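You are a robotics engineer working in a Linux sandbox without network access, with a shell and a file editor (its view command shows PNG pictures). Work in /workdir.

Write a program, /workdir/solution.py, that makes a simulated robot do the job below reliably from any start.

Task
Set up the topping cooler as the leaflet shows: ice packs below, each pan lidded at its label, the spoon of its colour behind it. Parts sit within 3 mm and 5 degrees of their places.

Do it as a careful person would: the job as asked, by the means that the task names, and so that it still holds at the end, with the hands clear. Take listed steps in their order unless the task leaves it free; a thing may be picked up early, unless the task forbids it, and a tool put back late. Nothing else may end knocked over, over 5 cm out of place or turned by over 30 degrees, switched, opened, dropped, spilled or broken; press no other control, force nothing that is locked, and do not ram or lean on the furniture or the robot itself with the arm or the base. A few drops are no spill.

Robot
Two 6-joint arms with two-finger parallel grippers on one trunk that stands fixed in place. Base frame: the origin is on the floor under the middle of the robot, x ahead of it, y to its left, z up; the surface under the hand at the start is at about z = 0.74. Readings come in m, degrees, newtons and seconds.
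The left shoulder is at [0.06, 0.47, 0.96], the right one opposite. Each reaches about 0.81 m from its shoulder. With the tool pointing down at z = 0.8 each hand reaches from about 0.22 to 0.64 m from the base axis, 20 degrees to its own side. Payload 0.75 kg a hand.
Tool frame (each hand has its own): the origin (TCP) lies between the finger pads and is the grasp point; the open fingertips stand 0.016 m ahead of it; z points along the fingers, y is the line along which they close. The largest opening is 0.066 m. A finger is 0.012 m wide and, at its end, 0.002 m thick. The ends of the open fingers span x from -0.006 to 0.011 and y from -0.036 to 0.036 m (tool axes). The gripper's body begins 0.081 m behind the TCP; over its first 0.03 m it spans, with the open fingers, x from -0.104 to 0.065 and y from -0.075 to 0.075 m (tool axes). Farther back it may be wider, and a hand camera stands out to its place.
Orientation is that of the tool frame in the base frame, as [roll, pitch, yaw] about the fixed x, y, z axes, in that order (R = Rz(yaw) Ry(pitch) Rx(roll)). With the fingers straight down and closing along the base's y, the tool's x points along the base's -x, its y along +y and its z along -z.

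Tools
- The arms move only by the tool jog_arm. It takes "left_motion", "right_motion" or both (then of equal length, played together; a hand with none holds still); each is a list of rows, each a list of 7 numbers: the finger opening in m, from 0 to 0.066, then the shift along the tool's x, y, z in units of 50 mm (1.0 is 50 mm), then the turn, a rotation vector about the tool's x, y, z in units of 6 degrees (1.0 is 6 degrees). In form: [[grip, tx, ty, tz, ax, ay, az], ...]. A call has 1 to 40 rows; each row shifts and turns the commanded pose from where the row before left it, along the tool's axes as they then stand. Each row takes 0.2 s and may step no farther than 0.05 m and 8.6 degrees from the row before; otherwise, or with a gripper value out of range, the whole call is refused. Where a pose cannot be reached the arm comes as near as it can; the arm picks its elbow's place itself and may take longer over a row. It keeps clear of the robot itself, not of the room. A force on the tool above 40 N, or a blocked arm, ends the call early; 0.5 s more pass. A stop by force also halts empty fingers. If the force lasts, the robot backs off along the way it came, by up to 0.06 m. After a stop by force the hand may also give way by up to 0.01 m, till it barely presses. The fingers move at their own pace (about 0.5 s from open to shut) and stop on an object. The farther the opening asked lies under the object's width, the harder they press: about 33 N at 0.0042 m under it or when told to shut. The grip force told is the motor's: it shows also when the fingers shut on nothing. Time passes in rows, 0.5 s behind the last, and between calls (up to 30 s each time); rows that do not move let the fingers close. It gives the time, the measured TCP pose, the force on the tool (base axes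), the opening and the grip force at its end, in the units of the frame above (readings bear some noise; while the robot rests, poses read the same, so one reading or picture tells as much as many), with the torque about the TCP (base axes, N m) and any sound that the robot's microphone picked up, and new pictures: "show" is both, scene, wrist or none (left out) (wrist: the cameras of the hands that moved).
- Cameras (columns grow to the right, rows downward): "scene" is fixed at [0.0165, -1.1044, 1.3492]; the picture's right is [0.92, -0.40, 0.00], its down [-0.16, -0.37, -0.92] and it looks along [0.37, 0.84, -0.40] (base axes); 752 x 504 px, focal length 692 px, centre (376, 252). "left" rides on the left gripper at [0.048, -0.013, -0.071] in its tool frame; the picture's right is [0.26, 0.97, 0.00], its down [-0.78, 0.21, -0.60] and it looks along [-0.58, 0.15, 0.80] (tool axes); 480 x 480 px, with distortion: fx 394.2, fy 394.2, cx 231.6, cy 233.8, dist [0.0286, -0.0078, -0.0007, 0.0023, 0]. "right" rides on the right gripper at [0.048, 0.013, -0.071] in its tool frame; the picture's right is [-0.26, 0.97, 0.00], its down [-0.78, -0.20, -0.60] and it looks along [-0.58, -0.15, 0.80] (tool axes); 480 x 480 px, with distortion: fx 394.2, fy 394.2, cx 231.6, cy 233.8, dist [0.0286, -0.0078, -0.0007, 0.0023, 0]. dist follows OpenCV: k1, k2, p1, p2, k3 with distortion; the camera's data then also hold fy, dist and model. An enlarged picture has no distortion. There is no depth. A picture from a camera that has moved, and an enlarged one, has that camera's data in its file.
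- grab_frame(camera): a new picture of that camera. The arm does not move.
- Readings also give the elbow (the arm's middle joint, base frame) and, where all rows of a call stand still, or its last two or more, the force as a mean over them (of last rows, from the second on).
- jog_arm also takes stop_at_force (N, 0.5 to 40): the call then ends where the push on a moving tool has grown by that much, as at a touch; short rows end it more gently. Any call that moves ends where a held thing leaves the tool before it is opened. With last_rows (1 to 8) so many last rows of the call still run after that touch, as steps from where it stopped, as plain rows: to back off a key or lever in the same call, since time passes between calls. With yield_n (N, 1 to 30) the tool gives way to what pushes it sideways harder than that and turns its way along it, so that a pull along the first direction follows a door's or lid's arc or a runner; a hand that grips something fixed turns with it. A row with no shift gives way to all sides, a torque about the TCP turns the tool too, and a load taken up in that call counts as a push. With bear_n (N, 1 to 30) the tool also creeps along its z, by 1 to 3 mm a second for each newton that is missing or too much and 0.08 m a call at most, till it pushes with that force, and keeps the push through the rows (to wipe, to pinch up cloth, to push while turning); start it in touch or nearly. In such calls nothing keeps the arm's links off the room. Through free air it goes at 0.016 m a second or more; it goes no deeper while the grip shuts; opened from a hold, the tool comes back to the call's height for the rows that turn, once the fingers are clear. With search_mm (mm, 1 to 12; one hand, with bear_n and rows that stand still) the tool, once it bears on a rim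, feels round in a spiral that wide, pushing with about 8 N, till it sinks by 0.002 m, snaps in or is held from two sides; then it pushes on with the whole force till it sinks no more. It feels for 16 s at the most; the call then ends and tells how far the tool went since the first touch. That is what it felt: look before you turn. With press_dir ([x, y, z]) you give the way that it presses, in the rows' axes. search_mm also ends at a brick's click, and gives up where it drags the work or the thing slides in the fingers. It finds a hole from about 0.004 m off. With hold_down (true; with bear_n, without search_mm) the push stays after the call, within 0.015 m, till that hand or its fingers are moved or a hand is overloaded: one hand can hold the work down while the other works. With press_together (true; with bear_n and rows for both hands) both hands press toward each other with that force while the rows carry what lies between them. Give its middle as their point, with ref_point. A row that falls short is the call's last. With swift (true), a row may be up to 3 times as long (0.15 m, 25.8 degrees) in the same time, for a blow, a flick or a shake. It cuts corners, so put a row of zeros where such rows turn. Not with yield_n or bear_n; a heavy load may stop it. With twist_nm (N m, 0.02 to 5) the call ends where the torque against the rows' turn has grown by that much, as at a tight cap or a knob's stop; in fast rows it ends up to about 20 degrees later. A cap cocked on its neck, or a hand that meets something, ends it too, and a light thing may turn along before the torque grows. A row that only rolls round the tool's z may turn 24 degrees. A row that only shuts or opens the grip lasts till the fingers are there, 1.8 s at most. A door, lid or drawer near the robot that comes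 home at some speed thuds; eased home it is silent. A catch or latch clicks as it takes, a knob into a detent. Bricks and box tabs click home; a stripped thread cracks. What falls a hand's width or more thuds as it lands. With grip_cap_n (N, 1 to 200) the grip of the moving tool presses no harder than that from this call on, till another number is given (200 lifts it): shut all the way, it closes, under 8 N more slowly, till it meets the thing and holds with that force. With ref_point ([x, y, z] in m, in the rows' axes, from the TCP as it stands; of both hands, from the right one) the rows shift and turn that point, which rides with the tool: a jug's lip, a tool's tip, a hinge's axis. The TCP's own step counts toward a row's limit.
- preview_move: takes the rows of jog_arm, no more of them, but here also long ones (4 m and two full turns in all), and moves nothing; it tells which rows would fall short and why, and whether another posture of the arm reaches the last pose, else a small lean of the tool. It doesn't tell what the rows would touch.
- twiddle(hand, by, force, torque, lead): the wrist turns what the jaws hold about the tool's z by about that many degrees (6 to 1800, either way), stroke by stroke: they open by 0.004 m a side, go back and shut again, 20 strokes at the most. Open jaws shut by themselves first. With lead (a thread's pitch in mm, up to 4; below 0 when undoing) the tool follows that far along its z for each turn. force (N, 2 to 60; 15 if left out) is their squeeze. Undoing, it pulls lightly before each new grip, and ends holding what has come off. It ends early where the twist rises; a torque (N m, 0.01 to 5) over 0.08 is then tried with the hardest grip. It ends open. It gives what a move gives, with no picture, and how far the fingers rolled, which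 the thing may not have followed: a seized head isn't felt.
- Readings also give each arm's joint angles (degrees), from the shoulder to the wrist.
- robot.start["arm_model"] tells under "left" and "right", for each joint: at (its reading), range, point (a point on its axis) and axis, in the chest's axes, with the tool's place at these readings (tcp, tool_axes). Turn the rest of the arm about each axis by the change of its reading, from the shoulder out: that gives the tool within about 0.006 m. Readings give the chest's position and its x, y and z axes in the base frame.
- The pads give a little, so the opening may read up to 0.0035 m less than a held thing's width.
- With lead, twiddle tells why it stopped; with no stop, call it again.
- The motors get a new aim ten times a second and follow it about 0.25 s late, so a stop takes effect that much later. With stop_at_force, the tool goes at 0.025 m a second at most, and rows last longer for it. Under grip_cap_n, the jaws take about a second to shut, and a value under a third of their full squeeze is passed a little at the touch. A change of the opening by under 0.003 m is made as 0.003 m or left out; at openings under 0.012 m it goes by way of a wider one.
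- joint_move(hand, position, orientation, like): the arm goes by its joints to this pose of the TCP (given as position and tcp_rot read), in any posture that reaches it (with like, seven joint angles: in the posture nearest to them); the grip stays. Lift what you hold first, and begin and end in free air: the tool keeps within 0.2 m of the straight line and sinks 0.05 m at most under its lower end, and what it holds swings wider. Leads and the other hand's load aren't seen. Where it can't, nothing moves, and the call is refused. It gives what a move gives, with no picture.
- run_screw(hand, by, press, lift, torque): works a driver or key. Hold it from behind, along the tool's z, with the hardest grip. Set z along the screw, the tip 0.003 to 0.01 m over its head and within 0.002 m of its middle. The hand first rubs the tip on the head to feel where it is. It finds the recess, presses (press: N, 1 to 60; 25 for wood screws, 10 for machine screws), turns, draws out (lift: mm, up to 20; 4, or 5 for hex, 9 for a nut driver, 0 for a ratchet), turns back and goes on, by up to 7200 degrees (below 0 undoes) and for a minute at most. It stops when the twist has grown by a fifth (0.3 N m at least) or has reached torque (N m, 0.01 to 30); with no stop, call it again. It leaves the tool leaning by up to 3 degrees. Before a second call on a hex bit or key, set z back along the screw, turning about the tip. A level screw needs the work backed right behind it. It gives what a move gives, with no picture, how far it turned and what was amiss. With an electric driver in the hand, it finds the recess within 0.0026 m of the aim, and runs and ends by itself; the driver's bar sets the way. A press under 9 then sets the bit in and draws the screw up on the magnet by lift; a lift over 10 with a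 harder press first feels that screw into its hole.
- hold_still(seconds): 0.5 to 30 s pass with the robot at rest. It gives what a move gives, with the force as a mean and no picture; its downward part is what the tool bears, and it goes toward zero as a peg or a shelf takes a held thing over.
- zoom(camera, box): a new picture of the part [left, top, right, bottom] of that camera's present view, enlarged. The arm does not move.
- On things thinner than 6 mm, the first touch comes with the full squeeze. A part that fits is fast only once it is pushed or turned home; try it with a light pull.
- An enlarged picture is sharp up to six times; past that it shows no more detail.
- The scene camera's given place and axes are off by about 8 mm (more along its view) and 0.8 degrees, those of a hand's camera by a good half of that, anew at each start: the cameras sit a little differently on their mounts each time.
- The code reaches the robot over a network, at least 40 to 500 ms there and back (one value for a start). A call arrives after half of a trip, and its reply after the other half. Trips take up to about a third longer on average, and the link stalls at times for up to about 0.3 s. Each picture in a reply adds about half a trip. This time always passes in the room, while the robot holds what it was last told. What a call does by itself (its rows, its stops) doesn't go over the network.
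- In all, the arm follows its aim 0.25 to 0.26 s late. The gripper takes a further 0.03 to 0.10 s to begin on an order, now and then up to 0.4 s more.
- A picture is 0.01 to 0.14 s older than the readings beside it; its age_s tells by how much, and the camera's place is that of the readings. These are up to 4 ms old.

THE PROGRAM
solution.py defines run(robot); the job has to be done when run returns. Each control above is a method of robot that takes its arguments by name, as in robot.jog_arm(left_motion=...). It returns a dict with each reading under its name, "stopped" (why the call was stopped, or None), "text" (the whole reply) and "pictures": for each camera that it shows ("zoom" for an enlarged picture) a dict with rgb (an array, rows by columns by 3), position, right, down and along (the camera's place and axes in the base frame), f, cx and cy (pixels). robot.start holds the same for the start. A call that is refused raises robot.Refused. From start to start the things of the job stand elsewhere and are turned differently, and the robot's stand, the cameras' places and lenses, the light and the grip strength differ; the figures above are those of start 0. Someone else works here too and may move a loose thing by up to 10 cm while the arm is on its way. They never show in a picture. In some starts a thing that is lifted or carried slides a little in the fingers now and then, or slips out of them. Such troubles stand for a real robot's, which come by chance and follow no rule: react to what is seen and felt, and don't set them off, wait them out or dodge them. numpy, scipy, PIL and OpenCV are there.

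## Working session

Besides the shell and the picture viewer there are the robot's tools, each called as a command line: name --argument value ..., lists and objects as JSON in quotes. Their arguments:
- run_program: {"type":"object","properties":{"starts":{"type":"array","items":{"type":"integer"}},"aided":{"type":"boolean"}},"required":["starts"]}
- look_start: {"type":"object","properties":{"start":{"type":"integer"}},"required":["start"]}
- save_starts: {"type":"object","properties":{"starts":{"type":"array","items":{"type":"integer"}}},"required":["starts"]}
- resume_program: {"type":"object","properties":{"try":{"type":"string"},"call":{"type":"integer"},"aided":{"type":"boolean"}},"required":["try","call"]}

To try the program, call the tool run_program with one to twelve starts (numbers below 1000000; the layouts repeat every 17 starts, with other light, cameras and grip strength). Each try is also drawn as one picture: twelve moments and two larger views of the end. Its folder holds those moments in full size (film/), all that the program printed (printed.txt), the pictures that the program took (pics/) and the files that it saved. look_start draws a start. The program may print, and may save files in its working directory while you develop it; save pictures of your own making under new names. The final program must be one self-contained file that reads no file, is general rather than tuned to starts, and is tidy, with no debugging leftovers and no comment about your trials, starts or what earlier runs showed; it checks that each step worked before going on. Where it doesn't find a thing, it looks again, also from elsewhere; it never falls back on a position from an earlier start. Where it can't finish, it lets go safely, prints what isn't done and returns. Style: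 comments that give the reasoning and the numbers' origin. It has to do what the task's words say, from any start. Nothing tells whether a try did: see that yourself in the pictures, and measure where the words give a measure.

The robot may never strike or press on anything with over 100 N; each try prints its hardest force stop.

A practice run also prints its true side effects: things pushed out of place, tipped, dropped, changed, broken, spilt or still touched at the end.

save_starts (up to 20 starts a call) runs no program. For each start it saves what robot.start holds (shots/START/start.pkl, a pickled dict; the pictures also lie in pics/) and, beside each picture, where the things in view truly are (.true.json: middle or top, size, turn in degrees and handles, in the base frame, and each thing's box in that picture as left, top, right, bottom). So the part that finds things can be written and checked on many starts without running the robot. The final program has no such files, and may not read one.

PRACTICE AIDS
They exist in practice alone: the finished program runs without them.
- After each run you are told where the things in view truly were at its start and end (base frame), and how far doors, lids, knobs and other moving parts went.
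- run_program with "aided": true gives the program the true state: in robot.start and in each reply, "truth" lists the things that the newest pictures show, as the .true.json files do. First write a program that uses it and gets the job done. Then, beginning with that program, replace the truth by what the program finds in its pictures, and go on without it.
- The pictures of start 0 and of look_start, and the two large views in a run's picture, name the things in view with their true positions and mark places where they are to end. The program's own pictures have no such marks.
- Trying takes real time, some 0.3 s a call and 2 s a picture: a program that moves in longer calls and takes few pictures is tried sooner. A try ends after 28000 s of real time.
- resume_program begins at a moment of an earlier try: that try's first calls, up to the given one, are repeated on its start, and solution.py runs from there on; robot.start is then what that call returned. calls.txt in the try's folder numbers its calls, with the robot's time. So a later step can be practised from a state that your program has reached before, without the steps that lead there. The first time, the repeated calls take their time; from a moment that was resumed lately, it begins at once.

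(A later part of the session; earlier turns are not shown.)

```bash
cd /workdir; ps aux | grep -c "fe.py"; ls /tmp/bash_jobs.1000/e0279b486955; cat build.sh; cat src/p1_geometry.py src/p8_plan.py
```

```text
4
pid
stderr
stdout
waiter
#!/bin/bash
cd /workdir; if [ -n "$1" ]; then cat src/p[1-9]*.py dev/hooks.py dev/$1.py > solution.py; else cat src/p[1-9]*.py > solution.py; fi
"""Sets up the topping cooler in the leaflet's order: ice packs, frame, pans, lids, spoons.

The joint readings are off by degrees, while the parts have about a millimetre of play.  So the
program first calibrates both arms on the cooler, and from then on measures every part by fitting
its edges to the pictures: before it is taken, in the fingers, and after it is let go.  Neither arm
reaches all places; a part that has to change hands or grip is set down on a free spot in between.

Lengths are in m and angles in rad, except in the drawings of the parts and the hand (mm).  The
parts' sizes were measured with the cameras; the robot's are those of its description.
"""
import copy
import itertools
from collections import namedtuple

import cv2
import numpy as np
from scipy.linalg import block_diag
from scipy.spatial import ConvexHull, cKDTree
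from scipy.spatial.transform import Rotation

MM, DEG = 1e-3, np.pi / 180
TABLE = 0.74        # height of the counter
OPEN = 0.066        # widest opening of the fingers
UP = np.array([0.0, 0.0, 1.0])


class Trouble(Exception):
    """A step could not be done; the text says which."""


class Blocked(Trouble):
    """A hand does not get down to where it should."""


class Lost(Trouble):
    """A thing is not where it was thought to be."""

    def __init__(self, thing, how='is not where it was'):
        super().__init__(f'the {thing.name} {how}')
        self.thing = thing


# ---------------------------------------------------------------------------- poses

HALF_TURN = np.diag([-1.0, -1, 1, 1])       # about the upright axis
FACE_DOWN = np.diag([1.0, -1, -1, 1])       # half a turn about the long axis


def pose(position=(0, 0, 0), rotation=np.eye(3)):
    T = np.eye(4)
    T[:3, :3], T[:3, 3] = rotation, position
    return T


def inv(T):
    return pose(-T[:3, :3].T @ T[:3, 3], T[:3, :3].T)


def apply(T, points):
    return np.asarray(points) @ T[:3, :3].T + T[:3, 3]


def unit(v):
    v = np.asarray(v, float)
    return v / np.maximum(np.linalg.norm(v, axis=-1, keepdims=True), 1e-12)


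def rot(vector):
    return cv2.Rodrigues(np.asarray(vector, float))[0]


def rotvec(R):
    return Rotation.from_matrix(R).as_rotvec()


def rot_y(a):
    c, s = np.cos(a), np.sin(a)
    return np.array([[c, 0, s], [0, 1, 0], [-s, 0, c]])


def rot_z(a):
    c, s = np.cos(a), np.sin(a)
    return np.array([[c, -s, 0], [s, c, 0], [0, 0, 1]])


def twist(d):
    """The pose for a shift d[:3] and a turn d[3:]."""
    return pose(d[:3], rot(d[3:]))


def between(A, B):
    """Shift and turn from pose A to pose B, in the axes of A."""
    D = inv(A) @ B
    return np.r_[D[:3, 3], rotvec(D[:3, :3])]


def shifted(T, shift):
    return pose(T[:3, 3] + shift, T[:3, :3])


def on_table(x, y, yaw):
    return pose((x, y, TABLE), rot_z(yaw))


def yaw_of(T):
    return np.arctan2(-T[0, 1], T[1, 1])


def lean(heading, tilt):
    """Tool axes with the fingers down, then leaning by tilt toward heading; they close level."""
    return rot_z(heading) @ rot_y(-tilt) @ np.diag([-1.0, 1, -1])


def sigmas(mm, degrees):
    """Six standard deviations from mm and degrees (each one number or three)."""
    return np.r_[np.ones(3) * mm * MM, np.ones(3) * degrees * DEG]


def box_distance(points, boxes):
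    """Signed distance of each point from the nearest of the boxes [[low, high], ...]."""
    d = np.abs(points[:, None] - boxes.mean(1)) - (boxes[:, 1] - boxes[:, 0]) / 2
    return (np.linalg.norm(np.maximum(d, 0), axis=2) + np.minimum(d.max(2), 0)).min(1)


def crossings(starts, rays, boxes):
    """For each ray and box, how many of its lengths the ray runs till it enters, and till it leaves."""
    rays = np.where(np.abs(rays) < 1e-9, 1e-9, rays)[:, None]
    a, b = (boxes[:, 0] - starts[:, None]) / rays, (boxes[:, 1] - starts[:, None]) / rays
    return np.minimum(a, b).max(2), np.maximum(a, b).min(2)


def behind_boxes(points, eye, boxes, grow):
    """Which points are hidden from the eye by the boxes, each grown by that much."""
    boxes = boxes[((boxes[:, 1] - boxes[:, 0]) > -2 * grow).all(1)]
    enter, leave = crossings(points, eye - points, boxes + [[-grow], [grow]])
    return ((enter < leave) & (leave > 0) & (enter < 1)).any(1)


def corners(low, high):
    return np.array(list(itertools.product(*zip(low, high))), float).reshape(2, 2, 2, 3)


def skin(block, spacing):
    """Points on the faces of a block that is given by its 2 x 2 x 2 corners."""
    counts = [int(np.linalg.norm(np.diff(block, axis=k), axis=-1).max() / spacing) + 2 for k in range(3)]
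    t = np.stack(np.meshgrid(*[np.linspace(0, 1, n) for n in counts]), -1).reshape(-1, 3)
    t = t[((t == 0) | (t == 1)).any(1)]
    w = np.stack([1 - t, t], -1)
    return np.einsum('ni,nj,nk,ijkx->nx', w[:, 0], w[:, 1], w[:, 2], block)


# ---------------------------------------------------------------------------- planning

# tool: its pose in the thing's frame; width: of what it grips; opening: to come and go with.
Grip = namedtuple('Grip', 'tool width opening cost')
# A way to have the fingers on a thing that is at a pose.
Stance = namedtuple('Stance', 'cost arm grip thing joints')
# A part's way in one hand: to its seat (final), or to a spot on the counter.
Leg = namedtuple('Leg', 'cost take give final')
TIPS = np.array([2.25, 0, 16]) * MM     # the point between the fingertips, in tool axes
SLACK = 8 * MM                          # how much the fingers open to let go
LOOK, NEAR = 0.055, 0.024               # heights over a grip for the first and the last look
TOPPLING = pose((-65 * MM, 0, 0), rot_y(17 * DEG))      # a spoon with its weight 20 mm behind its tip
ON_END = pose(np.array([-29, 0, 47.5]) * MM, rot_y(79 * DEG))       # a pan on the edges of collar and bottom
ON_EDGE = pose(np.array([26, 0, 47.5]) * MM, rot_y(65 * DEG))       # a lid on one end, 20 degrees off balance
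# Other ways to let go on a spot, and their cost, as no one grip turns a fallen part upright.  A spoon
# that is held from behind is stood on its tip and left to fall on its back, or else is first laid
# where it can be taken better.  A lid that lay face down is left to fall likewise, and a pan that
# has fallen over is first stood on its end.
DETOURS = {'spoon': [(TOPPLING, 10), (LYING @ HALF_TURN, 25)], 'lid': [(ON_EDGE, 10), (ON_EDGE @ HALF_TURN, 10)],
           'pan': [(ON_END, 25), (ON_END @ HALF_TURN, 25)]}


def make_grips(x, y, z, heading, width, opening, cost=0.0, steepest=60, deeper=0):
    """Grips with the fingertips' lowest corner at (x, y, z) mm, in all tilts and from both ends."""
    grips = []
    for turn, tilt in itertools.product((0, 180), range(-steepest, steepest + 1, 10)):
        R = lean((heading + turn) * DEG, tilt * DEG)
        tip = np.array([x, y, z + 5 * abs(np.sin(tilt * DEG))]) + deeper * R[:, 2]      # the tips are 10 mm wide
        grips.append(Grip(pose(tip * MM - R @ TIPS, R), width * MM, opening * MM, cost))
    return grips


def askew(grip):
    """(tool pose, cost) turned or rolled about the fingertips.  A last resort, as the part then has
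    to square up with the closing pads, which it does the less readily the wider it is."""
    tip, level = apply(grip.tool, TIPS), np.cross(grip.tool[:3, 1], UP)
    for roll, yaw in itertools.product((0, 8, -8), (0, 12, -12, 24, -24)):
        turn = pose(tip + UP * abs(roll) * DEG * grip.opening / 2, rot_z(yaw * DEG) @ rot(level * roll * DEG))
        yield turn @ pose(-tip) @ grip.tool, (abs(roll) / 3 + (yaw / 8) ** 2) * grip.width / 0.014


# Grips cost more the farther they are from a part's middle, as it may then turn in the fingers.
GRIPS = {
    # By the front wall or a side wall, with the tips 3 mm over the ledge inside it.
    'cooler': [g for y in range(-90, 91, 30) for g in make_grips(WELL - 72, y, LEDGE + 3, 90, 9, 28)]
              + [g for x in (-40, 0, 40) for y in (-127, 127) for g in make_grips(WELL + x, y, LEDGE + 3, 0, 9, 28)],
    # The tips stay 3 mm over the cooler's ribs.
    'ice pack': [g for x in range(-36, 37, 12) for g in make_grips(x, 0, 9, 0, 54, 66, (x / 20) ** 2)],
    # By a cross bar; a rail serves only to fetch a frame that lies far away.
    'frame': [g for x in (-39.5, 39.5) for y in (-36, -24, -12, 0, 12, 24, 36)
              for g in make_grips(x, y, 3.5, 90, 28.2, 42, (y / 24) ** 2)]
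             + [g for y in (-58.2, 58.2) for g in make_grips(0, y, 3.5, 0, 13.6, 30, 4)],
    # By the collar, with the tips 8 mm over the frame.
    'pan': [g for x in (-14, 0, 14) for g in make_grips(x, 0, 42, 0, 58, 66, (x / 14) ** 2)],
    # By the knob's sides or ends.
    'lid': [g for x in (-6, 0, 6) for g in make_grips(x, 0, 13.5, 0, 14, 34, (x / 12) ** 2)]
           + make_grips(0, 0, 13.5, 90, 32, 50, 1.5),
    # By the handle's end, the tips ending just past its axis so that it can also be laid on the counter.
    # With the camera right over it, too little of it shows.
    'spoon': [g._replace(cost=g.cost + 4 * max(1 - abs(apply(g.tool, (0.048, 0, -0.071))[0]) / 0.04, 0))
              for z in (114, 102) for g in make_grips(0, 0, z, 0, 13.4, 36, (114 - z) / 12, 70, 1.5)],
}
LYING_GRIPS = {
    # A spoon on either face: anywhere across its handle, with the tips 2 mm over the counter.
    'spoon': [g._replace(tool=face @ inv(LYING) @ g.tool) for face in (np.eye(4), HALF_TURN) for x in (-5, 20, 50)
              for g in make_grips(x, 0, 2, 0, 12.8, 28, 4, 50)],
    # A pan on either side: across its rim and its bottom.  Face down: by its tub.
    'pan': [g._replace(tool=pose(UP * 30 * MM, rot((side * np.pi / 2, 0, 0))) @ g.tool) for side in (-1, 1)
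            for g in make_grips(0, 0, 11, 0, 60, 66, 4)]
           + [g._replace(tool=FACE_DOWN @ g.tool) for g in make_grips(0, 0, -30, 0, 48, 66, 4)],
    # A lid face down: by the edges of its plate.
    'lid': [g._replace(tool=FACE_DOWN @ g.tool) for g in make_grips(0, 0, -15, 0, 58, 66, 4)],
}
# Too far from the middle to lift a part by, but good for dragging it.
END_GRIPS = {
    'ice pack': [g for x in (-45, 45) for g in make_grips(x, 0, 6, 0, 54, 66)],
    'frame': [g for x in (-95, -70, 70, 95) for y in (-58.2, 58.2) for g in make_grips(x, y, 3.5, 0, 13.6, 28)]
             + [g for x in (-112.2, 112.2) for y in (-42, -30, 30, 42) for g in make_grips(x, y, 3.5, 90, 15.6, 30)],
    'pan': [g for x in (-44, -28, 28, 44) for g in make_grips(x, 0, 42, 0, 58, 66)],
    'lid': [g for x in (-44, 44) for g in make_grips(x, 0, 2.5, 0, 58, 66)],
}
# Heights of a part over its seat, mm: for a look, just over its guides, and for letting go.  The
# height is kept to 2 mm only, and a part that touches its seat can no longer be lined up.
ENTRY = {'ice pack': (66, 10, 2), 'frame': (34, 17, 2), 'pan': (52, 37, 2), 'lid': (26, 9, 3), 'spoon': (74, 60, 1.2)}


def releases(kind, seat):
    """(pose, cost) at which a part may be let go so that it ends on its seat, cheapest first.

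    Far seats are out of reach unless the hand is higher, or leans farther toward the robot, than
    a square grip allows.  So an ice pack may be set down on one edge or corner, and a spoon may be
    turned a little in its slot and left to slide the last of the way.
    """
    found = [(seat, 0), (seat @ HALF_TURN, 0)]
    if kind == 'spoon':
        found = [(shifted(seat @ pose(rotation=rot_z(yaw * DEG) @ rot_y(2 * DEG)), UP * high * MM), high / 2 + abs(yaw))
                 for high in (0, 5, 10) for yaw in (0, 3, -3, 6, -6)]
    if kind == 'ice pack':
        found = []
        for roll, pitch in itertools.product((0, 4, -4, 8, -8), (0, 5, -5, 10, -10, 15, -15)):
            corner = pose(np.array([np.sign(pitch) * 48.5, -np.sign(roll) * 23, 4]) * MM)   # inside its rounding
            T = seat @ corner @ pose(rotation=rot((roll * DEG, 0, 0)) @ rot_y(pitch * DEG)) @ inv(corner)
            found += [(T @ turn, abs(roll) / 2 + abs(pitch) / 3) for turn in (np.eye(4), HALF_TURN)]
    return sorted(found, key=lambda f: f[1])


def strain(arm, q):
    """What speaks against a posture: a stretched arm is limp, a straight wrist unsteady, a joint
    near its end leaves no room to correct, and a camera that looks level sees little."""
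    read = (q - arm.offset.value) / DEG
    spare = np.minimum(read - arm.LOW / DEG, arm.HIGH / DEG - read)
    T = arm.fk(q)
    return (max(55 - read[2], 0) ** 2 / 250 + max(30 - abs(read[4]), 0) ** 2 / 200
            + (np.maximum(12 - spare[3:], 0) ** 2).sum() / 100 + 3 * (1 + T[2, 2])
            + 2 * (1 + (T @ arm.mount.value)[2, 2]) + 0.5 * (q[4] < 0))


class Planner:
    """Chooses hand, grip and, if no one grip serves for taking and placing, a spot in between.

    setbacks are (posture, cost) of earlier tries with this part, which are not repeated lightly.
    """

    def __init__(self, world, thing, setbacks):
        self.world, self.thing, self.setbacks = world, thing, setbacks
        self.obstacles = world.obstacles([thing])
        self.rest = LYING if thing.kind == 'spoon' else np.eye(4)
        self.grips = self.either_hand(GRIPS[thing.kind])

    def either_hand(self, grips):
        return list(itertools.product(self.world.arms.values(), grips))

    def stances(self, T, grips, rise, extra=0.0, ways=lambda grip: [(grip.tool, 0)]):
        """The reachable stances at a pose of the thing, cheapest first; clearance is not yet checked."""
        found = []
        for arm, grip in grips:
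            for tool, cost in ways(grip):
                tool = T @ tool
                if tool[2, 2] > -0.3 or np.linalg.norm(arm.wrist(tool)) > 0.6:
                    continue
                for bend in (1, -1):
                    q = arm.reach(tool, bend)
                    above = None if q is None else arm.reach(shifted(tool, UP * rise), bend)
                    if above is not None and np.abs(above - q).max() < 60 * DEG:
                        shunned = sum(c for p, c in self.setbacks if np.abs(p - q).max() < 8 * DEG)
                        effort = (strain(arm, q) + strain(arm, above)) / 2
                        found.append(Stance(extra + cost + shunned + effort, arm, grip, T, q))
        return sorted(found, key=lambda s: s.cost + s.grip.cost)

    def cleared(self, stance, taking):
        """The stance with the cost of narrow gaps added, or None if the hand would touch something."""
        grip = stance.grip
        points, margin = stance.arm.body(stance.joints, grip.opening if taking else min(grip.width + SLACK, OPEN))
        gap = self.world.distances(points, self.obstacles, 0.015)
        if grip is stance.arm.grip:
            gap += 2 * MM       # the margins were for the errors of taking, which are known by now
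        else:                   # the open fingers are close to the thing itself by design
            gap = np.minimum(gap, self.world.distances(points, [(self.thing.shape, inv(stance.thing))]) + 1.5 * MM)
        gap -= margin
        tips, rest = gap[margin < 0.2 * MM].min(), gap[margin >= 0.2 * MM].min()
        if min(tips, rest) < 0.4 * MM:
            return None
        return stance._replace(cost=stance.cost + (max(2.5 * MM - tips, 0) + max(4 * MM - rest, 0)) / (2 * MM))

    def best(self, stances, taking, count=200):
        return list(itertools.islice(filter(None, (self.cleared(s, taking) for s in stances)), count))

    def holds(self, grips, count=200):
        """The stances with these grips on the thing where it is; askew only if none is square."""
        T = self.thing.pose()
        return (self.best(self.stances(T, grips, LOOK), True, count)
                or self.best(self.stances(T, grips, LOOK, ways=askew), True, count))

    def takes(self, count=200):
        """The stances to begin with: for a held part the present one, with the grip as it truly is."""
        T = self.thing.pose()
        if self.thing.in_hand():
            arm = self.thing.holder
            arm.grip = arm.grip._replace(tool=inv(self.thing.estimate.value), cost=0)
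            return [Stance(0, arm, arm.grip, T, arm.true_joints())]
        more = LYING_GRIPS.get(self.thing.kind, []) if T[2, 2] < 0.7 else []
        return self.holds(self.grips + self.either_hand(more), count)

    def slides_freely(self, end):
        """Is there 5 mm of room round the thing, or as much as it has now, on its way to that pose?"""
        T = self.thing.pose()
        gaps = [self.world.distances(apply(T @ twist(between(T, end) * share), self.thing.shape.skin),
                                     self.obstacles, floor=False).min() for share in (0, 1 / 3, 2 / 3, 1)]
        return min(gaps) > min(5 * MM, gaps[0] - MM)

    def keeps_hold(self, stance, end):
        """Can the hand go along with the thing to that pose, and rise there?"""
        tool = inv(stance.thing) @ stance.arm.fk(stance.joints)
        ends = self.stances(end, [(stance.arm, stance.grip)], LOOK, ways=lambda _: [(tool, 0)])
        return any(self.world.line(stance.arm, stance.joints, s.joints) for s in self.best(ends, True))

    def fetches(self):
        """(cost, stance, pose at the end) for dragging a part to where it can be taken."""
        stances = self.holds(self.either_hand(END_GRIPS.get(self.thing.kind, [])), 6)
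        for length, angle in itertools.product((0.05, 0.09), range(0, 360, 30)):
            end = shifted(self.thing.pose(), length * rot_z(angle * DEG)[:, 0])
            stance = next((s for s in stances if self.keeps_hold(s, end)), None)
            if stance and end[0, 3] > 0.28 and self.slides_freely(end):
                # If it cannot be taken there either, the nearer to the shoulder the better.
                then = [s.cost for s in self.best(self.stances(end, self.grips, LOOK), True, 1)]
                far = 50 * np.linalg.norm(end[:3, 3] - stance.arm.shoulder)
                yield stance.cost + 20 * length + min(then, default=far), stance, end

    def gives(self, targets, grips):
        """The stances at the (pose, cost) targets; dear targets count only if the cheap ones will not do."""
        found = []
        for T, cost in targets:
            if cost < min([s.cost + s.grip.cost for s in found], default=np.inf):
                found += self.best(self.stances(T, grips, ENTRY[self.thing.kind][0] * MM, cost), False)
        return found

    def pair(self, takes, gives, final):
        """The cheapest leg with one hand and grip.  A pan must stay level on it, and no part
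        should swing about as the wrist bends over."""
        legs = [Leg(a.cost + b.cost + a.grip.cost + np.abs(a.joints - b.joints).max() / 4
                    + 4 * (a.joints[4] * b.joints[4] < 0), a, b, final)
                for a in takes for b in gives if a.arm is b.arm and a.grip is b.grip]
        for leg in sorted(legs, key=lambda leg: leg.cost):
            if self.thing.kind != 'pan' or self.world.line(leg.take.arm, leg.take.joints, leg.give.joints):
                return leg
        return None

    def spots(self):
        """Free spots on the counter in front of the robot, with 20 mm all round."""
        for y, x in itertools.product((0, 0.06, -0.06, 0.12, -0.12, 0.2, -0.2, 0.3, -0.3, 0.4), (0.3, 0.35, 0.4, 0.46)):
            for yaw in range(0, 360, 30):
                spot = on_table(x, y, yaw * DEG)
                points = apply(spot @ self.rest, self.thing.shape.skin)
                # The counter's near edge is at x = 0.15 to 0.2.
                if points[:, 0].min() > 0.23 and self.world.distances(points, self.obstacles, floor=False).min() > 0.02:
                    yield spot

    def at_spot(self, T, known, taking):
        """The best stances at a spot with the hands and grips of the known ones."""
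        grips = list({(s.arm.name, id(s.grip)): (s.arm, s.grip) for s in known}.values())
        return self.best(self.stances(T, grips, LOOK), taking, 4)

    @staticmethod
    def varied(stances, rest):
        """The best few for each hand, of those whose grip also suits the thing at that rest on the counter."""
        def steep(s):
            return (rest @ s.grip.tool)[2, 2]

        ranked = sorted([s for s in stances if steep(s) < -0.3], key=lambda s: s.cost + s.grip.cost + 3 * steep(s))
        return [s for name in ('left', 'right') for s in [s for s in ranked if s.arm.name == name][:10]]

    def plan(self, targets, patience):
        """The next leg: to one of the targets or, if that saves more than 'patience', by way of a spot.
        None if no hand can take the part as it lies."""
        takes, gives = self.takes(), self.gives(targets, self.grips)
        if not takes:
            return None
        if targets and not gives:
            raise Trouble(f'no hand gets to the place of the {self.thing.name}')
        own = self.gives(targets, [(takes[0].arm, takes[0].grip)]) if self.thing.in_hand() else gives
        best = self.pair(takes, own, True)
        bound = best.cost - patience if best else np.inf
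        gives = self.varied(gives, self.rest)
        for drop, extra in [(self.rest, 0)] + DETOURS.get(self.thing.kind, []):
            firsts = self.varied(takes, drop)
            first_least, second_least = (min([s.cost + s.grip.cost for s in group], default=50) for group in (firsts, gives))
            for spot in self.spots():
                if bound < first_least + extra + second_least + 2.5:    # no two legs can be much cheaper
                    break
                first = self.pair(firsts, self.at_spot(spot @ drop, firsts, False), False)
                if first and first.cost + extra + second_least < bound:
                    # If no second leg exists, a spot near the middle at least brings the part within reach.
                    second = self.pair(self.at_spot(spot @ self.rest, gives, True), gives, True)
                    cost = first.cost + extra + (second.cost if second else 50 + 50 * abs(spot[1, 3]))
                    if cost < bound:
                        bound, best = cost, first
        if best is None:
            raise Trouble(f'there is no place to set down the {self.thing.name}')
        return best
```

```bash
cd /workdir; cat src/p9a_hands.py
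```

```text
# ---------------------------------------------------------------------------- measuring parts

# How a part may lie off its grip, along and about the tool's axes: the flat pads square it up, but
# it can swing about the line between them, and slide along them.
GRIPPED = sigmas(np.array([1.5, 0.4, 1.5]), np.array([1.0, 3, 1.0]))
SLID = sigmas(np.array([6, 0.6, 6]), np.array([1.5, 9, 1.5]))
SWUNG = sigmas(np.array([8, 2, 8]), np.array([5, 20, 5]))


def measure(world, views, thing, *doubts, limp=None):
    """Measure a thing afresh, granting it the first of the doubts, or a later one if that fits
    clearly better.  They hold about the fingertips if it is held, else in level axes.  With the
    later ones, the arm 'limp' may also be farther off than usual.  The first view may settle on
    the wrong one of two close edges, so the views are tried in both orders.

    False, with nothing changed, if it does not show there; None if too little of it is in sight to tell.
    """
    before, needed, outcome, hidden = world.belief.snapshot(), thing.proof, None, True
    about = (inv(thing.estimate.value) @ pose(TIPS * 0.6) if thing.in_hand()
             else pose(rotation=thing.pose()[:3, :3].T))
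    for doubt, order in itertools.product(doubts, (1, -1)[:len(views)]):
        world.belief.forget(thing.estimate, doubt, about, keep=1)
        if limp and doubt is not doubts[0]:
            world.belief.forget(limp.sway, 3 * Arm.SWAY, keep=1)
        fits = [fit for fit in (world.fit(view, thing, learn=True) for view in views[::order]) if fit]
        hidden = hidden and all(fit.count < 40 for fit in fits)
        if any(fit.support > SUPPORT[thing.kind] for fit in fits):
            counts, supports = np.array([(fit.count, fit.support) for fit in fits]).T
            score = np.average(supports, weights=np.sqrt(counts))
            if score > needed:
                # With more freedom some more edges are met by chance, the more so the fewer there are.
                needed, outcome = score + 0.03 + 0.4 / np.sqrt(counts.sum()), world.belief.snapshot()
        world.belief.restore(before)
        if needed > 0.75:       # nothing will fit clearly better
            break
    world.belief.restore(outcome or before)
    return True if outcome else None if hidden else False


def apart(A, B):
    """Distance and angle between two poses."""
    step = between(A, B)
    return np.linalg.norm(step[:3]), np.linalg.norm(step[3:])


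def from_aside(world, thing, width=0.24):
    return world.picture('scene', apply(thing.pose(), thing.shape.middle), width)


def look_at_holder(world, views, holder, but=None):
    """Measure the cooler or the stand, which is loose too, and the parts that are in it."""
    doubts = standing(0.3, 0.08), standing(0.3, 0.08), standing(4, 2)
    if measure(world, views[::-1], holder, *doubts, limp=world.arms[views[0].camera]) is False:
        raise Lost(holder)
    for part in world.things:
        if part.holder is holder and part is not but:
            measure(world, views[:1], part, sigmas(np.array([0.2, 0.2, 0]), np.array([0, 0, 0.1])))


def doubts_in_holder(thing, share):
    """A part on its seat can only shift and turn, a spoon also lean; a part off its seat may lie anyhow."""
    level = sigmas(np.array([1.5, 1.5, 0.1]), np.array([0.1, 0.1, 2]))
    return (sigmas(1.5, 2) if thing.kind == 'spoon' else level) * share, sigmas(2, 3), sigmas(4, 8)


def look_at_part(world, arm, thing, share):
    """Measure a thing that is not held, after what it stands in.

    From close by the hand sees only a few of the cooler's many parallel edges, so there the scene
    camera has to look too.
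    """
    views, doubts = [world.picture(arm.name)], (standing(2, 2) * share, standing(7, 7))
    if (thing.holder or thing).kind == 'cooler':
        views.append(from_aside(world, thing))
    if thing.holder:
        look_at_holder(world, views, thing.holder, thing)
        doubts = doubts_in_holder(thing, share)
    seen = measure(world, views, thing, *doubts)
    if seen is False or (seen is None and not thing.holder):
        raise Lost(thing)


def look_at_load(world, arm, share, cooler=None):
    """Measure the part in the fingers, and with it the cooler, so that the arm's errors cancel.
    False if the part does not show there."""
    thing, views = arm.load, [world.picture(arm.name)]
    if cooler:
        views.append(from_aside(world, thing))
        look_at_holder(world, views, cooler)
    seen = measure(world, views, thing, GRIPPED * share, SLID / 2, SLID, limp=arm)
    return seen is not False or bool(measure(world, views, thing, SWUNG))


def inspect(world, arm, cooler, latest=None):
    """Measure the parts in the cooler; the latest must show.  The scene camera looks along the
    cooler, so a hand looks from above or, to see if the spoons lean sideways, from the front."""
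    parts = sorted((t for t in world.things if t.holder is cooler), key=lambda t: -t.rank)
    views = look_down(world, arm, cooler, 0.18 * any(part.kind == 'spoon' for part in parts)) or [world.picture(arm.name)]
    views.insert(0, from_aside(world, cooler, 0.27))
    if not measure(world, views, cooler, standing(1, 0.3), standing(4, 2)):
        raise Lost(cooler)
    for part in parts:
        if part is latest:
            if not measure(world, views, part, *doubts_in_holder(part, 1)):
                raise Lost(part)
        elif part.kind not in ('lid', 'spoon'):
            measure(world, views, part, doubts_in_holder(part, 0.3)[0])
        elif measure(world, views, part, *doubts_in_holder(part, 0.3)) is False:
            raise Lost(part)    # these lie on top, where a falling part may knock them off


# ---------------------------------------------------------------------------- taking and placing

def descend(world, arm, over, start, end):
    """Go down from one height to another in stages, lest the hand stray or lean on something."""
    for height in np.linspace(start, end, int((start - end) / (13 * MM)) + 2)[1:]:
        if world.settle(arm, over(height), 1.6 * MM, 3) > 4 * MM and world.settle(arm, over(height), 3 * MM, 2) > 4 * MM:
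            raise Blocked(f'something is in the way of the {arm.name} hand')


def squared(T, grip, tool):
    """The pose that a part at T takes as the flat pads close on it: square to them, and centred."""
    middle, across = apply(T @ grip.tool, TIPS), tool[:3, 1]
    turn = np.cross((T @ grip.tool)[:3, 1], across)
    centring = across * ((tool[:3, 3] - middle) @ across)
    return pose(middle + centring, rot(unit(turn) * np.arcsin(np.linalg.norm(turn)))) @ shifted(T, -middle)


def grasp(world, thing, stance):
    """Shut the fingers on a thing.  False, with the hand over its place, if it is not as the plan had it."""
    arm, grip = stance.arm, stance.grip
    approach = inv(stance.thing) @ arm.fk(stance.joints)

    def over(height):
        return shifted(thing.pose() @ approach, UP * height)

    def as_planned(share):
        look_at_part(world, arm, thing, share)
        distance, angle = apart(stance.thing, thing.pose())
        return distance < 6 * MM and angle < 6 * DEG

    world.home(world.other(arm))
    world.set_fingers(arm, grip.opening)
    world.travel(arm, arm.ik(over(LOOK), np.sign(stance.joints[4])))
    if not as_planned(1):
        return False
    world.settle(arm, over(NEAR), 2 * MM, 4)
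    if not as_planned(0.4):
        return False
    world.settle(arm, over(NEAR), 1.6 * MM, 4)
    descend(world, arm, over, NEAR, 0)
    if not as_planned(0.4):
        rise(world, arm)
        return False
    world.settle(arm, over(0), 1.6 * MM, 3)
    world.set_fingers(arm, 0)
    # The pads give by up to 3.5 mm; a part that is gripped askew reads wider.
    if not grip.width - 6 * MM < arm.opening < (grip.width + grip.opening) / 2:
        world.set_fingers(arm, grip.opening)
        raise Lost(thing, 'was missed by the fingers')
    return True


def rise(world, arm):
    """Take the open fingers up, slowly while they are still beside what they held."""
    start = arm.tool()
    world.slide(arm, shifted(start, UP * NEAR), 8 * MM)
    world.slide(arm, shifted(start, UP * LOOK))


def drag(world, thing, stance, place):
    """Slide a thing over the counter to another place.  False if it is not as the plan had it."""
    if not grasp(world, thing, stance):
        return False
    arm, bias = stance.arm, stance.arm.bias
    T, start = thing.pose(), arm.tool()
    end = place @ inv(stance.thing) @ start
    try:
        world.slide(arm, end, 3 * MM)
        world.settle(arm, end, 4 * MM, 9)
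        # The arm is sprung by the pull; left so, it would jerk as the fingers open.
        arm.bias, arm.sense = bias, np.zeros(6)
        world.follow(arm, [arm.true_joints()])
    finally:
        arm.bias, T = bias, arm.tool() @ inv(start) @ T
        world.hand_over(thing, None, standing(3, 3), on_table(*T[:2, 3], yaw_of(T)))
        world.set_fingers(arm, stance.grip.opening)
    rise(world, arm)
    return True


def take(world, thing, stance):
    """Pick a part up, if it is as the plan had it."""
    arm, grip = stance.arm, stance.grip
    if not grasp(world, thing, stance):
        return
    T, tool, lift = thing.pose(), arm.tool(), ENTRY[thing.kind][0] * MM if thing.holder else 0.03
    world.hand_over(thing, arm, sigmas(0.3, 0.3), squared(T, grip, tool))
    arm.grip = grip._replace()
    world.slide(arm, shifted(tool, UP * lift))
    if not look_at_load(world, arm, 1):
        thing.estimate.value = inv(tool) @ T        # it may be wedged just as it lay
        look_at_load(world, arm, 1)


def wedged(thing):
    """Is a held part more than 8 degrees off square?  The pads then hold it by its corners only."""
    return thing.in_hand() and np.abs(thing.estimate.value[1, :2]).max() < np.cos(8 * DEG)


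def let_go(world, arm, holder):
    """Open the fingers, as wide as there is room, and rise clear."""
    obstacles, kind, grip = world.obstacles(), arm.load.kind, arm.grip
    world.hand_over(arm.load, holder, sigmas(0.5, 0.5))
    roomy = world.distances(arm.body(arm.true_joints(), grip.opening)[0], obstacles, floor=False).min() > 3 * MM
    if kind == 'spoon' and holder:
        # It stands on a round tip, and only friction on the slot's back rim keeps it from tipping
        # sideways.  So the fingers first guide it, with 1.2 mm of play, till it has sunk against that.
        world.set_fingers(arm, grip.width + 2.4 * MM)
        world.robot.hold_still(seconds=1)
    world.set_fingers(arm, grip.opening if roomy else grip.width + SLACK)
    rise(world, arm)


def sunk(thing, rest):
    """Where a part that is let go comes to lie: as high and as level as at 'rest'."""
    T, middle = thing.pose(), thing.shape.middle
    turn = T[:3, :3] @ rest[:3, :3].T
    R = rot_z(np.arctan2(turn[1, 0], turn[0, 0])) @ rest[:3, :3]
    return pose(np.r_[apply(T, middle)[:2], apply(rest, middle)[2]] - R @ middle, R)


def put(world, thing, stance, cooler=None, seat=None):
    """Set a held part down: on its seat in the cooler, or else on the counter."""
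    arm = thing.holder
    local = inv(cooler.pose()) @ stance.thing if cooler else None

    def goal():
        return cooler.pose() @ local if cooler else stance.thing

    def over(height):
        # A spoon's tip is at its front face; it is aimed 2 mm back, toward the slot's middle.
        back = np.clip((height - 0.04) / 0.015, 0, 1) * 2 * MM * (thing.kind == 'spoon')
        return shifted(goal() @ pose((back, 0, 0)), UP * height) @ inv(thing.estimate.value)

    def look(share):
        if not look_at_load(world, arm, share, cooler) and cooler:
            thing.proof *= 0.98     # it may be the light that is poor
            raise Trouble(f'the {thing.name} does not show in the fingers')

    high, low, hover = np.array(ENTRY[thing.kind] if cooler else (30, 12, 1.2)) * MM
    world.home(world.other(arm))
    world.travel(arm, arm.ik(over(high), np.sign(stance.joints[4])))
    look(0.4)
    if cooler:
        world.settle(arm, over((high + low) / 2), 2 * MM, 4)
        world.settle(arm, over(low), 1.5 * MM, 4)
        look(0.2)
    world.settle(arm, over(low), (1.2 if cooler else 2) * MM, 12)
    # What is learnt while the part may rub on its guides does not hold for the way back.
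    bias = arm.bias
    try:
        descend(world, arm, over, low, hover)
        for _ in range(3 if cooler else 0):
            world.settle(arm, over(hover), 1.0 * MM, 5)
            look(0.2)
            # If the part rests on something, each degree more of lead presses it with some 20 N.
            if world.settle(arm, over(hover), 1.3 * MM, 0) < 1.3 * MM or np.abs(arm.bias - bias)[:3].max() > 0.8 * DEG:
                break
    except Blocked:
        if cooler:      # else the part has met the counter early, and may as well be let go
            raise
    finally:
        arm.bias = bias
    rest = goal() if cooler is None else cooler.pose() @ seat
    rest = sunk(thing, rest @ pose(rotation=rot_y(2 * DEG)) if cooler and thing.kind == 'spoon' else rest)
    let_go(world, arm, cooler)
    world.hand_over(thing, cooler, sigmas(0.3, 0.2), rest)
```

```bash
cd /workdir; cat src/p9b_job.py
```

```text
# ---------------------------------------------------------------------------- the job

LIMIT = 2.9     # mm; the task allows 3
RADIUS = 0.145  # from the cooler's middle to its corners
LEANING = 2.1 * MM      # a spoon leans back against its slot, which puts its middle this far off


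def match_colours(shares):
    """The order of the three colours that suits three sightings best; None if one is unclear."""
    if None in shares:
        return None
    order = max(itertools.permutations(COLOURS), key=lambda o: sum(s[c] for s, c in zip(shares, o)))
    return order if all(s[c] > 0.3 for s, c in zip(shares, order)) else None


def cheapest(drags):
    """Stance and end of the cheapest of some (cost, stance, end); None for both if there is none."""
    return min(drags, key=lambda d: d[0], default=(0, None, None))[1:]


class Job:
    def __init__(self, robot):
        self.world = World(robot)
        self.faults = (Trouble, robot.Refused, ValueError, np.linalg.LinAlgError)
        self.cooler, self.views = None, []
        self.seats, self.under = {}, {}     # for each part, in order: its seat, and the parts it covers

    # ---- getting to know the counter

    def in_turn(self, look):
        """The pictures that look(arm) takes with each empty hand, while the other is parked."""
        world, views = self.world, []
        for arm in world.arms.values():
            if not arm.load:
                world.home(world.other(arm))
                views += look(arm)
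                world.home(arm)
        return views

    def look_again(self, attempt):
        """New pictures of the whole counter, from other places with each attempt."""
        def look(arm):
            views = look_round(self.world, arm, (0, 0.06, -0.05)[attempt])
            return views + (look_down(self.world, arm, self.cooler) if self.seats and self.cooler.found() else [])
        self.views = self.in_turn(look)

    def insist(self, what, find):
        """The result of find() on the pictures at hand, or else on new ones."""
        for attempt in (1, 2, None):
            found = find()
            if found:
                return found
            if attempt is None:
                raise Trouble(f'{what() if callable(what) else what} cannot be found')
            self.look_again(attempt)

    def search(self, thing, views):
        return locate(self.world, views, thing, on_counter(self.world, views, thing))

    def calibrate(self):
        """Calibrate cameras and arms on the cooler, anew if it does not stand still meanwhile."""
        world = self.world
        self.cooler = cooler = world.add('cooler', None, NOWHERE, sigmas(1, 1))
        blank = world.belief.snapshot()
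        for attempt in range(3):
            world.belief.restore(blank)
            first = world.picture('scene')
            self.look_again(attempt)
            if not all(calibrate_mount(world, arm, self.views) for arm in world.arms.values()):
                continue
            ignorant = world.belief.snapshot()
            # Till the arms are calibrated, their pictures disagree by centimetres.
            if not any(self.search(cooler, [v for v in self.views if v.camera == name]) for name in world.arms):
                continue
            close = self.in_turn(lambda arm: look_all_round(world, arm, cooler.pose()[:3, 3] + UP * 0.05, 6))
            if (calibrate_arms(world, cooler, self.views + close, ignorant)
                    and all(measure(world, [from_aside(world, cooler, width)], cooler, np.zeros(6)) for width in (0.7, 0.3))
                    and measure(world, [first], cooler, np.zeros(6)) is not False):
                return close
        raise Trouble('the arms cannot be calibrated on the cooler')

    def discover(self):
        """Find the leaflet and the loose things.  What is found no longer confuses the search for
        the rest, so each set of pictures is gone through twice."""
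        wanted = ([('leaflet', None), ('frame', None)] + [('pan', colour) for colour in COLOURS]
                  + [('ice pack', None)] * 2 + [('stand', None)] + [('lid', None)] * 3)
        missing = [self.world.add(kind, colour, NOWHERE, sigmas(1, 1)) for kind, colour in wanted]

        def find():
            for _ in range(2):
                missing[:] = [thing for thing in missing if not self.search(thing, self.views)]
            return not missing
        self.insist(lambda: ', '.join(f'the {thing.name}' for thing in missing), find)

    def find_spoons(self, stand):
        """The spoons stand in the three slots of their stand, 5 mm up, and lean back by 5 degrees."""
        world = self.world
        if np.cos(yaw_of(stand.pose())) < 0:    # the stand looks the same from both sides; the spoons face the robot
            world.hand_over(stand, None, standing(1, 0.5), stand.pose() @ HALF_TURN)
        slots = [stand.pose() @ pose(np.array([x - 1.7, 0, 5]) * MM, rot_y(5 * DEG)) for x in (-45, 0, 45)]
        handle = np.array([(0, y, z) for y in (-2, 0, 2) for z in range(60, 125, 6)]) * MM
        colours = self.insist("the spoons' colours", lambda: match_colours(
            [colour_at(world, self.views, apply(T, handle)) for T in slots]))
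        for colour, T in zip(colours, slots):
            world.hand_over(world.add('spoon', colour, T, sigmas(1, 1)), stand, sigmas(1, 1.5))

    def survey(self):
        """Find everything, read the labels, and give each part its seat."""
        world, close = self.world, self.calibrate()
        self.discover()
        self.find_spoons(world.all('stand')[0])
        world.ceiling = TABLE

        # The coloured bands lie 12 mm over and under a label's middle.
        places = (-PITCH, 0, PITCH)
        bands = [np.array([(-90.7, y + k, z) for k in range(-28, 29, 7) for z in (33, 57)]) * MM for y in places]
        labels = self.insist("the labels' colours", lambda: match_colours(
            [colour_at(world, self.views + close, apply(self.cooler.pose(), band)) for band in bands]))

        def row(kind, x, ys, z, yaw=0):
            # Of parts that are all alike the nearest go first, which clears the way to the others.
            things = sorted(world.all(kind), key=lambda t: labels.index(t.colour) if t.colour else t.pose()[0, 3])
            self.seats.update({t: pose(np.array([x, y, z]) * MM, rot_z(yaw * DEG)) for t, y in zip(things, ys)})
            return things

        packs = row('ice pack', WELL, (-58, 58), FLOOR, 90)
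        frame, = row('frame', WELL, (0,), LEDGE, 90)
        pans = row('pan', WELL, places, LEDGE - 22)
        lids = row('lid', WELL, places, LEDGE + 32)
        row('spoon', SLOTS, places, SLOT_FLOOR)
        self.under = {frame: packs, **{pan: [frame] for pan in pans}, **{lid: [pan] for lid, pan in zip(lids, pans)}}

    # ---- when something goes wrong

    def back_off(self):
        """Bring hands that are down among the things straight up, and give stopped arms a known command."""
        world = self.world
        for arm in world.arms.values():
            for _ in range(4):
                above = shifted(arm.tool(), UP * 0.025)
                q = arm.ik(above, arm.bend())
                room = world.room(arm, arm.true_joints(), world.obstacles(), world.keep_off(world.other(arm)))
                if room > 0.012 or q is None or not arm.allowed(q, arm.SPARE / 2):
                    break
                world.slide(arm, above)
            if not arm.synced:
                world.synchronise(arm)

    def guesses(self, thing, last):
        """Where a lost thing may be.  A part may also have fallen on its seat, back into its slot, or
        on top of something; the likeliest such place is looked at from close by."""
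        world = self.world
        found = on_counter(world, self.views, thing)
        if thing not in self.seats:
            return [(last, standing(3, 2))] + found
        aside = [from_aside(world, self.cooler, 0.4)]
        place = apply(tumbled(world, self.views + aside, thing, last[:3, 3], 0.24)[0][0], thing.shape.middle)
        self.views += self.in_turn(lambda arm: look_all_round(world, arm, place, 2))
        views = self.views + aside
        for T in (last, thing.taken_from, self.cooler.pose() @ self.seats[thing]):
            shares = colour_at(world, views, apply(T, coloured_points(thing)), thing)
            if shares and shares[colour_of(thing)] > 0.5:
                found.append((T, sigmas(2, 3)))
        return found + tumbled(world, views, thing, place, 0.08)

    def find_again(self, thing):
        world, last = self.world, thing.pose()
        world.hand_over(thing, None, sigmas(1, 1), NOWHERE)
        thing.proof *= 0.96     # it may be the light that is poor
        world.ceiling = world.CEILING
        self.look_again(0)

        def find():
            guesses = self.guesses(thing, last)
            return locate(world, self.views, thing, guesses)
        self.insist(f'the {thing.name}', find)
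        world.ceiling = TABLE
        if thing.kind == 'stand' and thing.pose()[:3, 0] @ last[:3, 0] < 0:
            world.hand_over(thing, None, standing(1, 0.5), thing.pose() @ HALF_TURN)
        for holder in [self.cooler] + world.all('stand') if thing in self.seats else ():
            over = apply(inv(holder.pose()) @ thing.pose(), thing.shape.middle) - holder.shape.middle
            if (np.abs(over) < holder.shape.bounds[1] - holder.shape.middle)[:2].all():
                world.hand_over(thing, holder, sigmas(0.5, 0.7))

    def recover(self, trouble):
        """Get clear and find what is lost.  That may run into trouble of its own."""
        lost = []
        for _ in range(4):
            print(f'{trouble}; trying again')
            if isinstance(trouble, Lost) and trouble.thing not in lost:
                lost.append(trouble.thing)
            try:
                self.back_off()
                while lost:
                    self.find_again(lost[0])
                    lost.pop(0)
                return
            except Trouble as further:
                trouble = further
        raise trouble

    def finish(self):
        """Set down what a hand holds, and park both."""
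        world = self.world
        for arm in world.arms.values():
            for _ in range(3):
                try:
                    self.back_off()
                    if arm.load:
                        world.ceiling = TABLE
                        put(world, arm.load, Planner(world, arm.load, []).plan([], 0).give)
                    world.home(arm)
                    break
                except self.faults as trouble:
                    print(trouble)

    # ---- the cooler

    def awkwardness(self, place):
        """What the hardest spoon would cost to put in, with the cooler at that place and otherwise complete."""
        worst = 0
        for spoon in self.world.all('spoon'):
            planner = Planner(self.world, spoon, [])
            planner.obstacles = [(t.shape, inv(place @ T)) for t, T in [(self.cooler, np.eye(4)), *self.seats.items()]
                                 if t is not spoon]
            gives = planner.gives(releases('spoon', place @ self.seats[spoon]), planner.grips)
            # Out of reach, the nearer to a shoulder the better.
            far = min(np.linalg.norm((place @ self.seats[spoon])[:3, 3] - arm.shoulder) for arm in self.world.arms.values())
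            worst = max(worst, min([s.cost + s.grip.cost for s in gives], default=50 * far))
        return worst

    def better_move(self):
        """The shift and turn of the cooler that is most worth its while, also if only 4/5 of it is made.
        It stays well inside the 50 mm and 30 degrees that the task allows."""
        C, best, planner = self.cooler.pose(), np.zeros(6), Planner(self.world, self.cooler, [])
        bound = self.awkwardness(C)
        for length, angle, yaw in itertools.product((0.02, 0.028, 0.036), (0, -25, 25, -50, 50), range(-21, 22, 7)):
            move = np.r_[-length * rot_z(angle * DEG)[:, 0], 0, 0, yaw * DEG]
            cost = 0.5 + 60 * length + abs(yaw) / 10
            if cost + 1.5 < bound and planner.slides_freely(C @ twist(move)):       # no spoon costs less than 1.5
                cost += max(self.awkwardness(C @ twist(move * share)) for share in (0.8, 1))
                if cost < bound:
                    bound, best = cost, move
        return best

    def pulls(self, move, setbacks):
        """(cost, stance, pose at the end) for the pulls that do most of a move of the cooler.

        It slides on its corners, RADIUS from its middle, so a pull turns it by lever x shift / RADIUS^2.
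        """
        planner, wanted = Planner(self.world, self.cooler, setbacks), move[[0, 1, 5]] * (1, 1, RADIUS)
        for stance in planner.takes(1000):
            x, y = apply(stance.grip.tool, TIPS)[:2] / RADIUS
            locked = unit((y, -x, 1))       # the way that it cannot be moved by this grip
            made = wanted - locked * (locked @ wanted)
            end = stance.thing @ twist(np.r_[made[:2], 0, 0, 0, made[2] / RADIUS])
            if np.linalg.norm(made) > 5 * MM and planner.keeps_hold(stance, end) and planner.slides_freely(end):
                yield abs(locked @ wanted) / (3 * MM) + stance.cost, stance, end

    def draw_near(self):
        """The spoon slots lie at the very end of the arms' reach, or beyond it, where the arms are
        limp.  So the empty cooler is drawn a little nearer if that helps much."""
        world, cooler, setbacks = self.world, self.cooler, []
        place = cooler.pose() @ twist(self.better_move())
        enough = self.awkwardness(place) + 0.7
        for _ in range(8):
            move = between(cooler.pose(), place)
            if np.linalg.norm(move[:2]) < 9 * MM and abs(move[5]) < 6 * DEG and self.awkwardness(cooler.pose()) < enough:
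                return
            stance, end = cheapest(self.pulls(move, setbacks))
            if stance is None:
                return
            try:
                if drag(world, cooler, stance, end):
                    inspect(world, stance.arm, cooler)
            except Trouble as trouble:
                setbacks.append((stance.joints, 4))
                self.recover(trouble)
                if apart(place, cooler.pose())[0] > 0.05:       # someone has put it elsewhere
                    place = cooler.pose() @ twist(self.better_move())
                    enough = self.awkwardness(place) + 0.7

    # ---- the parts

    def offset(self, thing):
        """How far a part's middle is off its place, in the cooler's axes, and by how much the part is turned."""
        T, seat, middle = inv(self.cooler.pose()) @ thing.pose(), self.seats[thing], thing.shape.middle
        turns = (np.eye(4),) if thing.kind == 'spoon' else (np.eye(4), HALF_TURN)
        return apply(T, middle) - apply(seat, middle), min(apart(seat @ turn, T)[1] for turn in turns)

    def base(self, thing):
        """A lid has to suit both the cooler and its pan, so this is how far its pan is off."""
        return self.offset(self.under[thing][0])[0] * (1, 1, 0) if thing.kind == 'lid' else np.zeros(3)

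    def seated(self, thing, limit):
        """Is a part within that many mm and 4.5 degrees?  Up to 1.5 mm of height are the cameras' error."""
        way, angle = self.offset(thing)
        way[2] = max(abs(way[2]) - 1.5 * MM, 0)
        if thing.kind == 'spoon' and abs(way[0] - LEANING) < 1.2 * MM:
            way[0] = LEANING
        distance = max(np.linalg.norm(way), np.linalg.norm(way - self.base(thing)))
        return thing.holder is self.cooler and distance < limit * MM and angle < 4.5 * DEG

    def bring(self, thing):
        """Take a part and put it down, as often as it takes to have it on its seat.

        Of the task's 3 mm, one is at first kept for the measurement's error and for nudges by later
        parts.  Less for a spoon, which has to lean 2 mm back against its slot.
        """
        world, seat, setbacks = self.world, self.seats[thing], []
        limit, failures = 2.2 if thing.kind == 'spoon' else 1.8, 0
        for attempt in range(40):
            if self.seated(thing, min(limit, LIMIT)):
                return
            if not thing.in_hand():
                failures = 0
                if thing.holder is None and self.wanting()[0] is not thing:
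                    return      # an earlier part has been knocked off its seat
            # A part that is wedged, or twice does not go in, is set aside and taken anew.
            aside = failures > 1 or wedged(thing)
            targets = [] if aside else releases(thing.kind, self.cooler.pose() @ shifted(seat, self.base(thing) / 2))
            planner = Planner(world, thing, setbacks)
            leg = planner.plan(targets, patience=5 + attempt)
            if leg:
                stance = leg.give if thing.in_hand() else leg.take
            else:
                stance, end = cheapest(planner.fetches())
                if stance is None or sum(cost for _, cost in setbacks) > 20:
                    raise Trouble(f'no hand can take the {thing.name}')
            try:
                if not leg:
                    if drag(world, thing, stance, end):
                        setbacks.append((stance.joints, 4))
                        look_at_part(world, stance.arm, thing, 1)
                elif not thing.in_hand():
                    take(world, thing, stance)
                elif leg.final:
                    put(world, thing, stance, self.cooler, seat)
                    setbacks.append((stance.joints, 0.5))
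                    limit += 0.25
                    inspect(world, stance.arm, self.cooler, thing)
                else:
                    put(world, thing, stance)
                    look_at_part(world, stance.arm, thing, 1)
                    if failures > 1:
                        inspect(world, stance.arm, self.cooler)
            except Trouble as trouble:
                setbacks.append((stance.joints, 1 if isinstance(trouble, Lost) else 4))
                failures += 1
                self.recover(trouble)
        raise Trouble(f'the {thing.name} could not be seated')

    def unfinished(self):
        return [thing for thing in self.seats if not self.seated(thing, LIMIT)]

    def wanting(self):
        """The parts, in their order, that are off their seats and that nothing covers yet."""
        covered = [t for top, under in self.under.items() if top.holder is self.cooler for t in under]
        return [thing for thing in self.unfinished() if thing not in covered or thing.holder is not self.cooler]

    def work(self):
        """Bring each part in its turn, and again if it is pushed off while nothing covers it yet.
        When all are in, each hand has a last look."""
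        world, inspectors = self.world, []
        self.draw_near()
        for _ in range(3 * len(self.seats)):
            if self.wanting():
                self.bring(self.wanting()[0])
                inspectors = list(world.arms.values())
            elif inspectors:
                arm = inspectors.pop()
                try:
                    world.home(world.other(arm))
                    inspect(world, arm, self.cooler)
                except Trouble as trouble:
                    self.recover(trouble)


def run(robot):
    job = Job(robot)
    try:
        job.survey()
        job.work()
    except job.faults as trouble:
        print(f'Giving up: {trouble}')
    job.finish()
    if not job.seats:
        print('Not done: nothing has been put into the cooler')
    elif job.unfinished():
        print('Not done, as they are not in their places:', ', '.join(thing.name for thing in job.unfinished()))
```

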